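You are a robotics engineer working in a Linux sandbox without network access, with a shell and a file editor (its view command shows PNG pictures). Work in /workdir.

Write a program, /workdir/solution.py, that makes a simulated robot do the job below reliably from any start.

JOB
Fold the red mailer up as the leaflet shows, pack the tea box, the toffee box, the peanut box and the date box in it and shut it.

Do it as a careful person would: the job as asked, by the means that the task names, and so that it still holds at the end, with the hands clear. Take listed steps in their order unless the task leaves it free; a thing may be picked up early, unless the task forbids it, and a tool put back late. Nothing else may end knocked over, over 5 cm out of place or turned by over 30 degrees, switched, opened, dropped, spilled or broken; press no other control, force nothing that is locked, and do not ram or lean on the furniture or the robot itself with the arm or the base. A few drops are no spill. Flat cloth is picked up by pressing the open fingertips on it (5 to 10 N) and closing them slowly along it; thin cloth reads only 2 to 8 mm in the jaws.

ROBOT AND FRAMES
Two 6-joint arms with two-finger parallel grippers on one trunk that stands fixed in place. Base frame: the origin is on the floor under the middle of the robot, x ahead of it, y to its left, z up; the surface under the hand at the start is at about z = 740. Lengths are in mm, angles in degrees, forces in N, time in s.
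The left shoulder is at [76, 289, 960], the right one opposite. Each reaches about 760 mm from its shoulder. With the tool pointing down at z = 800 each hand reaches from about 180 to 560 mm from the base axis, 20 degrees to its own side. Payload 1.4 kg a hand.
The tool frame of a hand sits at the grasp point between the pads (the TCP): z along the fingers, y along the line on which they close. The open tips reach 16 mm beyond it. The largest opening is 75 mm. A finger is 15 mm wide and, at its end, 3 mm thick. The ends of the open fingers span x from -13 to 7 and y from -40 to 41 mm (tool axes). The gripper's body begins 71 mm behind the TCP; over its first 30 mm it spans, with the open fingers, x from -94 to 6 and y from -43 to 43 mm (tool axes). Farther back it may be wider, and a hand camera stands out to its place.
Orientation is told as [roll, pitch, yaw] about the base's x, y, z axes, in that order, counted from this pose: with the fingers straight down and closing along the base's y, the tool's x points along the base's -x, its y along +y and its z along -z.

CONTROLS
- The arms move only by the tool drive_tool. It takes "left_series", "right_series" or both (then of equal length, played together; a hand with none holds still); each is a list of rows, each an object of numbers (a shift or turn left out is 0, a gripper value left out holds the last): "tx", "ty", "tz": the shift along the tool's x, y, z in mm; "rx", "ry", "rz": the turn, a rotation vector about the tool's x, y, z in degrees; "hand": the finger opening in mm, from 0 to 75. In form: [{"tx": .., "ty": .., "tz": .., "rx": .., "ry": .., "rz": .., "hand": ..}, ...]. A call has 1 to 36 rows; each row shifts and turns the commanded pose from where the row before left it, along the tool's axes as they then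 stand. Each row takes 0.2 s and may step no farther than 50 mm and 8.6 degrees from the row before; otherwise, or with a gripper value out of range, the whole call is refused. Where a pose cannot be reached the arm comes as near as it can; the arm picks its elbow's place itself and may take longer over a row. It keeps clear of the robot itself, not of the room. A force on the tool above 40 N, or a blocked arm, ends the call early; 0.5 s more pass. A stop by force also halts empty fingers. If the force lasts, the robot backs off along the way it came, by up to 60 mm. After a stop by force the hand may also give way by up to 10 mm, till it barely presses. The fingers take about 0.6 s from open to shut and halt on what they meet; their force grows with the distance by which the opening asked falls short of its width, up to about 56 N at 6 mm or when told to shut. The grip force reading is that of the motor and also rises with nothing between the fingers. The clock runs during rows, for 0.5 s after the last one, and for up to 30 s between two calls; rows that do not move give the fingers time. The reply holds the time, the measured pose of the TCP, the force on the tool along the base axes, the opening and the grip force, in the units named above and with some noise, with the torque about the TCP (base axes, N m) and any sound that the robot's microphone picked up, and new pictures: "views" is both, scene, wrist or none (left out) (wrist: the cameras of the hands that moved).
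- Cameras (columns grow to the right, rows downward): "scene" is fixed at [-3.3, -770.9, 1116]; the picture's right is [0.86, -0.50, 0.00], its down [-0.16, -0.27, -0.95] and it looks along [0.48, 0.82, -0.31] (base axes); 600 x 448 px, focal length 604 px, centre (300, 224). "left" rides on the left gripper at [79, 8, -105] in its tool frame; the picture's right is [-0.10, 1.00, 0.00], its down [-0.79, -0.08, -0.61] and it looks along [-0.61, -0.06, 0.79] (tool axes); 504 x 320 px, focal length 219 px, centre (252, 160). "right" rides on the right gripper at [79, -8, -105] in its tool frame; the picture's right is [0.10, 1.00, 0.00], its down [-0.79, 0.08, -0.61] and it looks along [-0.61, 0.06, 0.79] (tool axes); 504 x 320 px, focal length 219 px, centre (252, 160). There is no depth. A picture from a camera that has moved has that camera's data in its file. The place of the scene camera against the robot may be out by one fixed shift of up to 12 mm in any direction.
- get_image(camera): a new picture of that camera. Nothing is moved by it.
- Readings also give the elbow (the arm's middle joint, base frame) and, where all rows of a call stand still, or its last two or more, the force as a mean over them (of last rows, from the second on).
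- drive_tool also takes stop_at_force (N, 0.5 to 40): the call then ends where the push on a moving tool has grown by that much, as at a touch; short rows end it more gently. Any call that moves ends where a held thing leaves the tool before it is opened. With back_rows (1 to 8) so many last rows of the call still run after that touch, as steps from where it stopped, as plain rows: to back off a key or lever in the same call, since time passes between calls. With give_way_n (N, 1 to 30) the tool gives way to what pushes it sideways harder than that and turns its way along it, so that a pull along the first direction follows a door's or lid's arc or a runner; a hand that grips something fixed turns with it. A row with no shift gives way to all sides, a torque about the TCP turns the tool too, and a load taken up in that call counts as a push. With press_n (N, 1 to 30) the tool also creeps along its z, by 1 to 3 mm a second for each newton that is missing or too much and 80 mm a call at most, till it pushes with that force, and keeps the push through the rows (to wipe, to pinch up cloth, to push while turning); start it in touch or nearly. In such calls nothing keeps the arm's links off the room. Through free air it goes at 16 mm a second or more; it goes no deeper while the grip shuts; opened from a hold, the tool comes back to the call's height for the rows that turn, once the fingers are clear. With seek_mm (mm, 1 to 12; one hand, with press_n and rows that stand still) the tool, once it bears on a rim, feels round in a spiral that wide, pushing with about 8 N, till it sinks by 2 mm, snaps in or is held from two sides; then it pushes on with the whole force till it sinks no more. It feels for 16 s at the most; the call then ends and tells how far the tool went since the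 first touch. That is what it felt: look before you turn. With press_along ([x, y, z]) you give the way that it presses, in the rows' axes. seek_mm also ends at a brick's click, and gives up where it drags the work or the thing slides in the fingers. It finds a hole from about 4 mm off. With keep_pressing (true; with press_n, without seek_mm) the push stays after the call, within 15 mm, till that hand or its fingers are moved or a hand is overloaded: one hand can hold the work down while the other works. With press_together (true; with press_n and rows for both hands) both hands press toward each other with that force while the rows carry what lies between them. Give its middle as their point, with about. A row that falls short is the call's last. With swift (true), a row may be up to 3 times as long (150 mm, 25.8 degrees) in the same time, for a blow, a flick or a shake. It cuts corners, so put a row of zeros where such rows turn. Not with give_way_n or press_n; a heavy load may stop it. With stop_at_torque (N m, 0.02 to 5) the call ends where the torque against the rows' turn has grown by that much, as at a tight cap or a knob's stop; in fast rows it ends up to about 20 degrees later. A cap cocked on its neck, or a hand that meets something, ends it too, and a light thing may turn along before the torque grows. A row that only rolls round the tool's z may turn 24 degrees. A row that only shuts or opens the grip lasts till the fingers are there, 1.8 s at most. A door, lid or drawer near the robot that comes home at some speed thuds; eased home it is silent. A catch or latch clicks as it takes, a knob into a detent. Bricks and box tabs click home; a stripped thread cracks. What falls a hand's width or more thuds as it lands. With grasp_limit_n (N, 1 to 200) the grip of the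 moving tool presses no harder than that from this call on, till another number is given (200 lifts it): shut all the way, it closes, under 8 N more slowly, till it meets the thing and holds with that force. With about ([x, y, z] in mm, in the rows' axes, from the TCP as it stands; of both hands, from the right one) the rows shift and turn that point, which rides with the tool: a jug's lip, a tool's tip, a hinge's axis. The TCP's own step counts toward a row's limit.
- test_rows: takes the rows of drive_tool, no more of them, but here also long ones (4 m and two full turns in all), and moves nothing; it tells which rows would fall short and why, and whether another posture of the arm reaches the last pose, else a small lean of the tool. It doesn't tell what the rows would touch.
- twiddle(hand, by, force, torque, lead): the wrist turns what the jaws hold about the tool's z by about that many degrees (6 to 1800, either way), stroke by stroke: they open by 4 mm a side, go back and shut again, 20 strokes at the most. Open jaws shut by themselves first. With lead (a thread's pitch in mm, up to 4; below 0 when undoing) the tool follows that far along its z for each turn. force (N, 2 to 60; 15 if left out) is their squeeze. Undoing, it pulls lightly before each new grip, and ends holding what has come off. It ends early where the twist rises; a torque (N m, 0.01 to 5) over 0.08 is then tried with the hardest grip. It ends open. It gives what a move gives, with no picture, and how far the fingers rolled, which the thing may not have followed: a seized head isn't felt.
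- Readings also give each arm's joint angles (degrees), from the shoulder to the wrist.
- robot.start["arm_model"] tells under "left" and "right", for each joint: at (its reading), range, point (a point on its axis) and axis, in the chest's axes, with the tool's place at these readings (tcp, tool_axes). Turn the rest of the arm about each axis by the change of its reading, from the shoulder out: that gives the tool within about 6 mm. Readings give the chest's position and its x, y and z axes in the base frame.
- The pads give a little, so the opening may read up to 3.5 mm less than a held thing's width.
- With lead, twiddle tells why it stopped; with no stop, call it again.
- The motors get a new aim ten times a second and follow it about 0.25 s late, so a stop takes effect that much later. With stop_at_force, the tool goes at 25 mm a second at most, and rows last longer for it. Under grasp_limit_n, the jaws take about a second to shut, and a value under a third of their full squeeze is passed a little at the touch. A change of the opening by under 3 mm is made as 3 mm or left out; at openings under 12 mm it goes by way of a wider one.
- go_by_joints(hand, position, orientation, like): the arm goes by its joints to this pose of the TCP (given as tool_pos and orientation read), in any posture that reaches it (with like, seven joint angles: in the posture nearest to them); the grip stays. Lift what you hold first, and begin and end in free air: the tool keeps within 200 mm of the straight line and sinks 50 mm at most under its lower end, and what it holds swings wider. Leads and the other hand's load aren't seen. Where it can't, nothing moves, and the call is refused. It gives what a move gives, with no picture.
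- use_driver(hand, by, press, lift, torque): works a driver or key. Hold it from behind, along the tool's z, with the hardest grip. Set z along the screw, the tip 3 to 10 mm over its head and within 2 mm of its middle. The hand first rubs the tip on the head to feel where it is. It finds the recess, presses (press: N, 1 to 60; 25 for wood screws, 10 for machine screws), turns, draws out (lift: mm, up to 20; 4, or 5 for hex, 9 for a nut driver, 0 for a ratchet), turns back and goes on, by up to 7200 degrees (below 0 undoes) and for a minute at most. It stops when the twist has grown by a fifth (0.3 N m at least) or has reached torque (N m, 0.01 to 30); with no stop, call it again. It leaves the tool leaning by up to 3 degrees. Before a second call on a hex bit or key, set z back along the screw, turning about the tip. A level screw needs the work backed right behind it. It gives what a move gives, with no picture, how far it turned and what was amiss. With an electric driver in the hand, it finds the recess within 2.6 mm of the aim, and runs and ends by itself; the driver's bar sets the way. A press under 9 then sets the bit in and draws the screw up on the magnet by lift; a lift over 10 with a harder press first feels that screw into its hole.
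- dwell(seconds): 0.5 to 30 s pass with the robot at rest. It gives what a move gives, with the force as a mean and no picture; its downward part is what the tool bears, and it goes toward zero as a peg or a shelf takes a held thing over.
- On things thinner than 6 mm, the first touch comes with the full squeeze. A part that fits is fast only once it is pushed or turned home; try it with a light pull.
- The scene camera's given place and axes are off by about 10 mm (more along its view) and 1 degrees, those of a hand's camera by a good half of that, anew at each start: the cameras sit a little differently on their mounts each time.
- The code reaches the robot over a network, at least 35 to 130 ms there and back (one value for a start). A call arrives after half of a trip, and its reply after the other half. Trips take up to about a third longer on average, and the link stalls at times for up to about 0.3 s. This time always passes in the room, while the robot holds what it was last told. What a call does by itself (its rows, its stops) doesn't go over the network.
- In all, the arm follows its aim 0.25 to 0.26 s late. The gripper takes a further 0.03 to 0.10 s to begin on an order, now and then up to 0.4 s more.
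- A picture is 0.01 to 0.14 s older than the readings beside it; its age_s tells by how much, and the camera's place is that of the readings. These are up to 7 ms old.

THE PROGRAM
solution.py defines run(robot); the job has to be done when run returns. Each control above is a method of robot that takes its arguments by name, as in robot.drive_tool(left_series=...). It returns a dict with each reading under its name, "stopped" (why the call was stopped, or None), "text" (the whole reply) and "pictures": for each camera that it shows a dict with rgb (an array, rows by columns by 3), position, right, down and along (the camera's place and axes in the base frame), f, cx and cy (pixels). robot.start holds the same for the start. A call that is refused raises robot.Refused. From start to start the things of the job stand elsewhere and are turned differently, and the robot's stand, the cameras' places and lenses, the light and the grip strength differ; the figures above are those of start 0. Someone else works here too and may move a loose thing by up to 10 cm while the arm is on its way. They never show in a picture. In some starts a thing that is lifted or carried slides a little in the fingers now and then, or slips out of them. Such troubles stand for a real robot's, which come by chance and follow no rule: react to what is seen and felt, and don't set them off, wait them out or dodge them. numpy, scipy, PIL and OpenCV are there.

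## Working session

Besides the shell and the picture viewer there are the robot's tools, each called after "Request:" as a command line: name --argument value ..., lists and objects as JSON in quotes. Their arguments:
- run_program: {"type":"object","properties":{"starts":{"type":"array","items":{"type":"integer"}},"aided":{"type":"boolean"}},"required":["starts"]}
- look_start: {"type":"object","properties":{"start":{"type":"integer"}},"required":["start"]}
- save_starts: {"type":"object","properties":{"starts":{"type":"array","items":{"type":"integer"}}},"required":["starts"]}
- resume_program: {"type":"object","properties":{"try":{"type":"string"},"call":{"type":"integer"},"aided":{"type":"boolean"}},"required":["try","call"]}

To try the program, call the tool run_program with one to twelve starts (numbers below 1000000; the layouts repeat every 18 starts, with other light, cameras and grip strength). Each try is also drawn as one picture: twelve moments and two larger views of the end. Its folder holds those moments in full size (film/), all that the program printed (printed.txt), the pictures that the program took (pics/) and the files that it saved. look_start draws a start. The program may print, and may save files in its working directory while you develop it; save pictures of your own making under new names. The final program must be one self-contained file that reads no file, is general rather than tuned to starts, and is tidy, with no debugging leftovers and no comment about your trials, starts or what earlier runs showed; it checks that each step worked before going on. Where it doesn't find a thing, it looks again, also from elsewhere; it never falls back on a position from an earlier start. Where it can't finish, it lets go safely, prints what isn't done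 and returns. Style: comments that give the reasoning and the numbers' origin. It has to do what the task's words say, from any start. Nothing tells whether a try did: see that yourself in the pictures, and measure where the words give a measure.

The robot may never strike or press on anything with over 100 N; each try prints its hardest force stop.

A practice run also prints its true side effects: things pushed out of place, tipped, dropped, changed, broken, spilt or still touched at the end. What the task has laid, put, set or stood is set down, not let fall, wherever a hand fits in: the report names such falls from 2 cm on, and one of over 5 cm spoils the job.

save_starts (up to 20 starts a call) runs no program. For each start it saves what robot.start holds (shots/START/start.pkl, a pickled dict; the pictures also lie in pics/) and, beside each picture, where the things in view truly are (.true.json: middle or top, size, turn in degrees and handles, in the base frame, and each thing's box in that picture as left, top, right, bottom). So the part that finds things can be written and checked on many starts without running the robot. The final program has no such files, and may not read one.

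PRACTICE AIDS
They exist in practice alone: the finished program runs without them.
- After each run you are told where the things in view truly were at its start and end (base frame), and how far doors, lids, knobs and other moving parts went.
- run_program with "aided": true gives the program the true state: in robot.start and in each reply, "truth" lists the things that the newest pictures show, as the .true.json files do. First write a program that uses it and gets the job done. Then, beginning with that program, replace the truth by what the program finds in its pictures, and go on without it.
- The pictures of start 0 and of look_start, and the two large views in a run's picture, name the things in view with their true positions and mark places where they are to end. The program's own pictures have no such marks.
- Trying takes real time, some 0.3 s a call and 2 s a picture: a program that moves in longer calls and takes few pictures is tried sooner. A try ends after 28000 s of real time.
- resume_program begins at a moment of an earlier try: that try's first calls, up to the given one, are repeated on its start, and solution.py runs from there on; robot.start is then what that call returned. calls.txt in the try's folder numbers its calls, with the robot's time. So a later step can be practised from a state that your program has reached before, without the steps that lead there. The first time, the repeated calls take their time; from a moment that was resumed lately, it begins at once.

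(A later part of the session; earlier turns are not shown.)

```bash
cd /workdir && cmp solution.py tmp/final_065.py && echo same && ls runs/066 && ls runs/066/* | head -40
```

```text
samels: cannot access 'runs/066': No such file or directory
```

```bash
cd /workdir && ls runs | tail -25; ls runs/$(ls runs | tail -1)
```

```text
063_start37
063_start45
063_start47
063_start49
063_start50
063_start53
064_start26
065_start1009
065_start1010
065_start1011
065_start1013
065_start1014
065_start1015
065_start1016
065_start1018
065_start1020
065_start1022
065_start1023
065_start1024
066_start1026
066_start1030
066_start1035
066_start1037
066_start1039
066_start1043
calls.txt
film
film.png
pics
printed.txt
solution.py
```

```bash
cd /workdir && cat > tmp/mont066.py <<'E'
import glob, cv2, numpy as np
rows=[]
for d in sorted(glob.glob('runs/066_*')):
    L=sorted(glob.glob(d+'/pics/*_left.png')); S=sorted(glob.glob(d+'/pics/*_scene.png'))
    k=-11 if d.endswith('1043') else -9
    a=cv2.imread(L[k]); s=cv2.imread(S[-1])
    a=cv2.resize(a,(504,320)); s=cv2.resize(s,(428,320))
    cv2.putText(a,d[-4:]+' '+L[k][-12:],(5,20),0,0.6,(0,255,255),2)
    rows.append(np.hstack([a,s]))
m=np.vstack([np.hstack(rows[i:i+2]) for i in range(0,6,2)])
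cv2.imwrite('tmp/m.png',m); print(m.shape)
E
python3 tmp/mont066.py; for d in runs/066_*; do echo "== $d"; cmp $d/solution.py solution.py; tail -8 $d/printed.txt; done
```

```text
(960, 1864, 3)
== runs/066_start1026
Looking for the date box again: the date box lies otherwise than planned
The mailer is folded, packed and shut.
== runs/066_start1030
The mailer is folded, packed and shut.
== runs/066_start1035
Looking for the date box again: the date box lies otherwise than planned
The mailer is folded, packed and shut.
== runs/066_start1037
The mailer is folded, packed and shut.
== runs/066_start1039
The mailer is folded, packed and shut.
== runs/066_start1043
Trying to shut the lid: stopped in row 1 (left hand): the held thing left the tool; the commanded pose is now the measured one
The mailer is folded, packed and shut.
```

View /workdir/tmp/m.png

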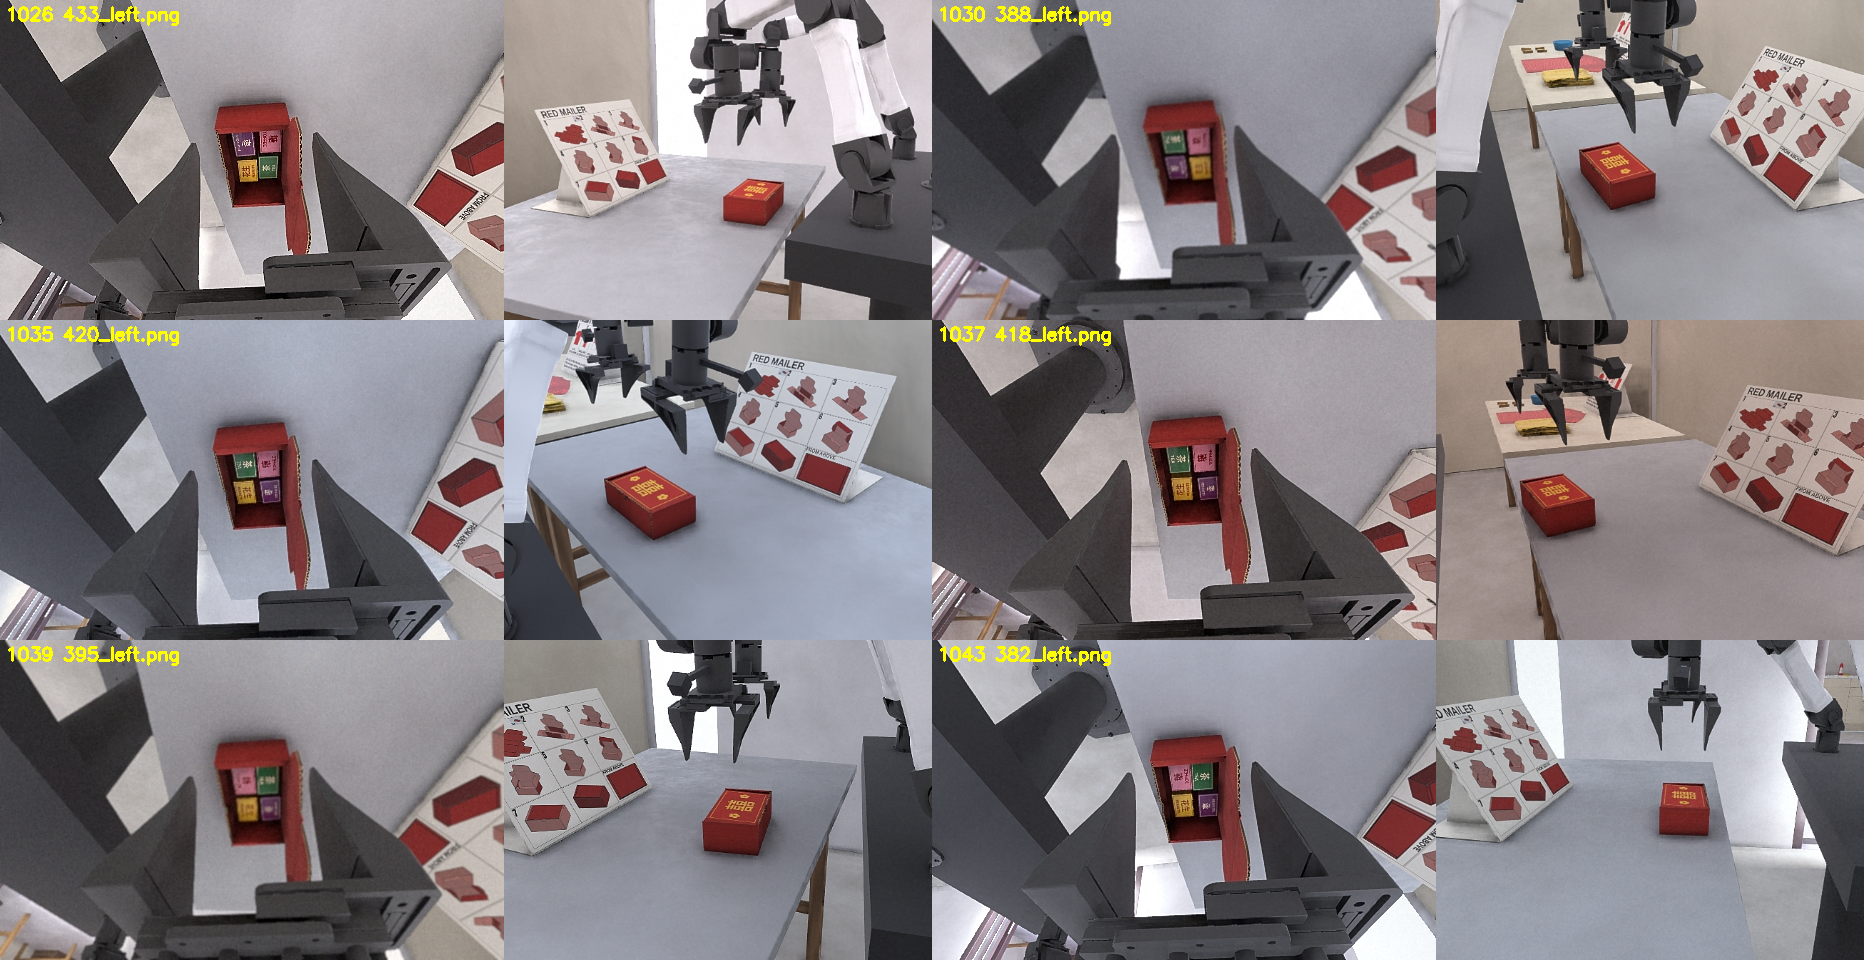

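```bash
cd /workdir && for d in runs/065_*; do echo "== $d"; cmp $d/solution.py solution.py; cut -c1-220 $d/printed.txt; done; echo; grep -nE "open\(|pickle|imwrite|imread|np\.load|np\.save|truth|start [0-9]|TODO|debug" solution.py | head; grep -nE "^(import|from) " solution.py
```

```text
== runs/065_start1009
The mailer is folded, packed and shut.
== runs/065_start1010
The mailer is folded, packed and shut.
== runs/065_start1011
Trying to shut the lid: stopped in row 3 (left hand): the held thing left the tool; the commanded pose is now the measured one
The mailer is folded, packed and shut.
== runs/065_start1013
The mailer is folded, packed and shut.
== runs/065_start1014
The mailer is folded, packed and shut.
== runs/065_start1015
The mailer is folded, packed and shut.
== runs/065_start1016
The mailer is folded, packed and shut.
== runs/065_start1018
The mailer is folded, packed and shut.
== runs/065_start1020
The mailer is folded, packed and shut.
== runs/065_start1022
The mailer is folded, packed and shut.
== runs/065_start1023
The mailer is folded, packed and shut.
== runs/065_start1024
Looking for the peanut box again: right hand out of reach, approached as far as the arm can
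The mailer is folded, packed and shut.

8:from contextlib import suppress
9:from functools import lru_cache
10:from itertools import cycle, product
12:import cv2
13:import numpy as np
14:from scipy.spatial import ConvexHull
```

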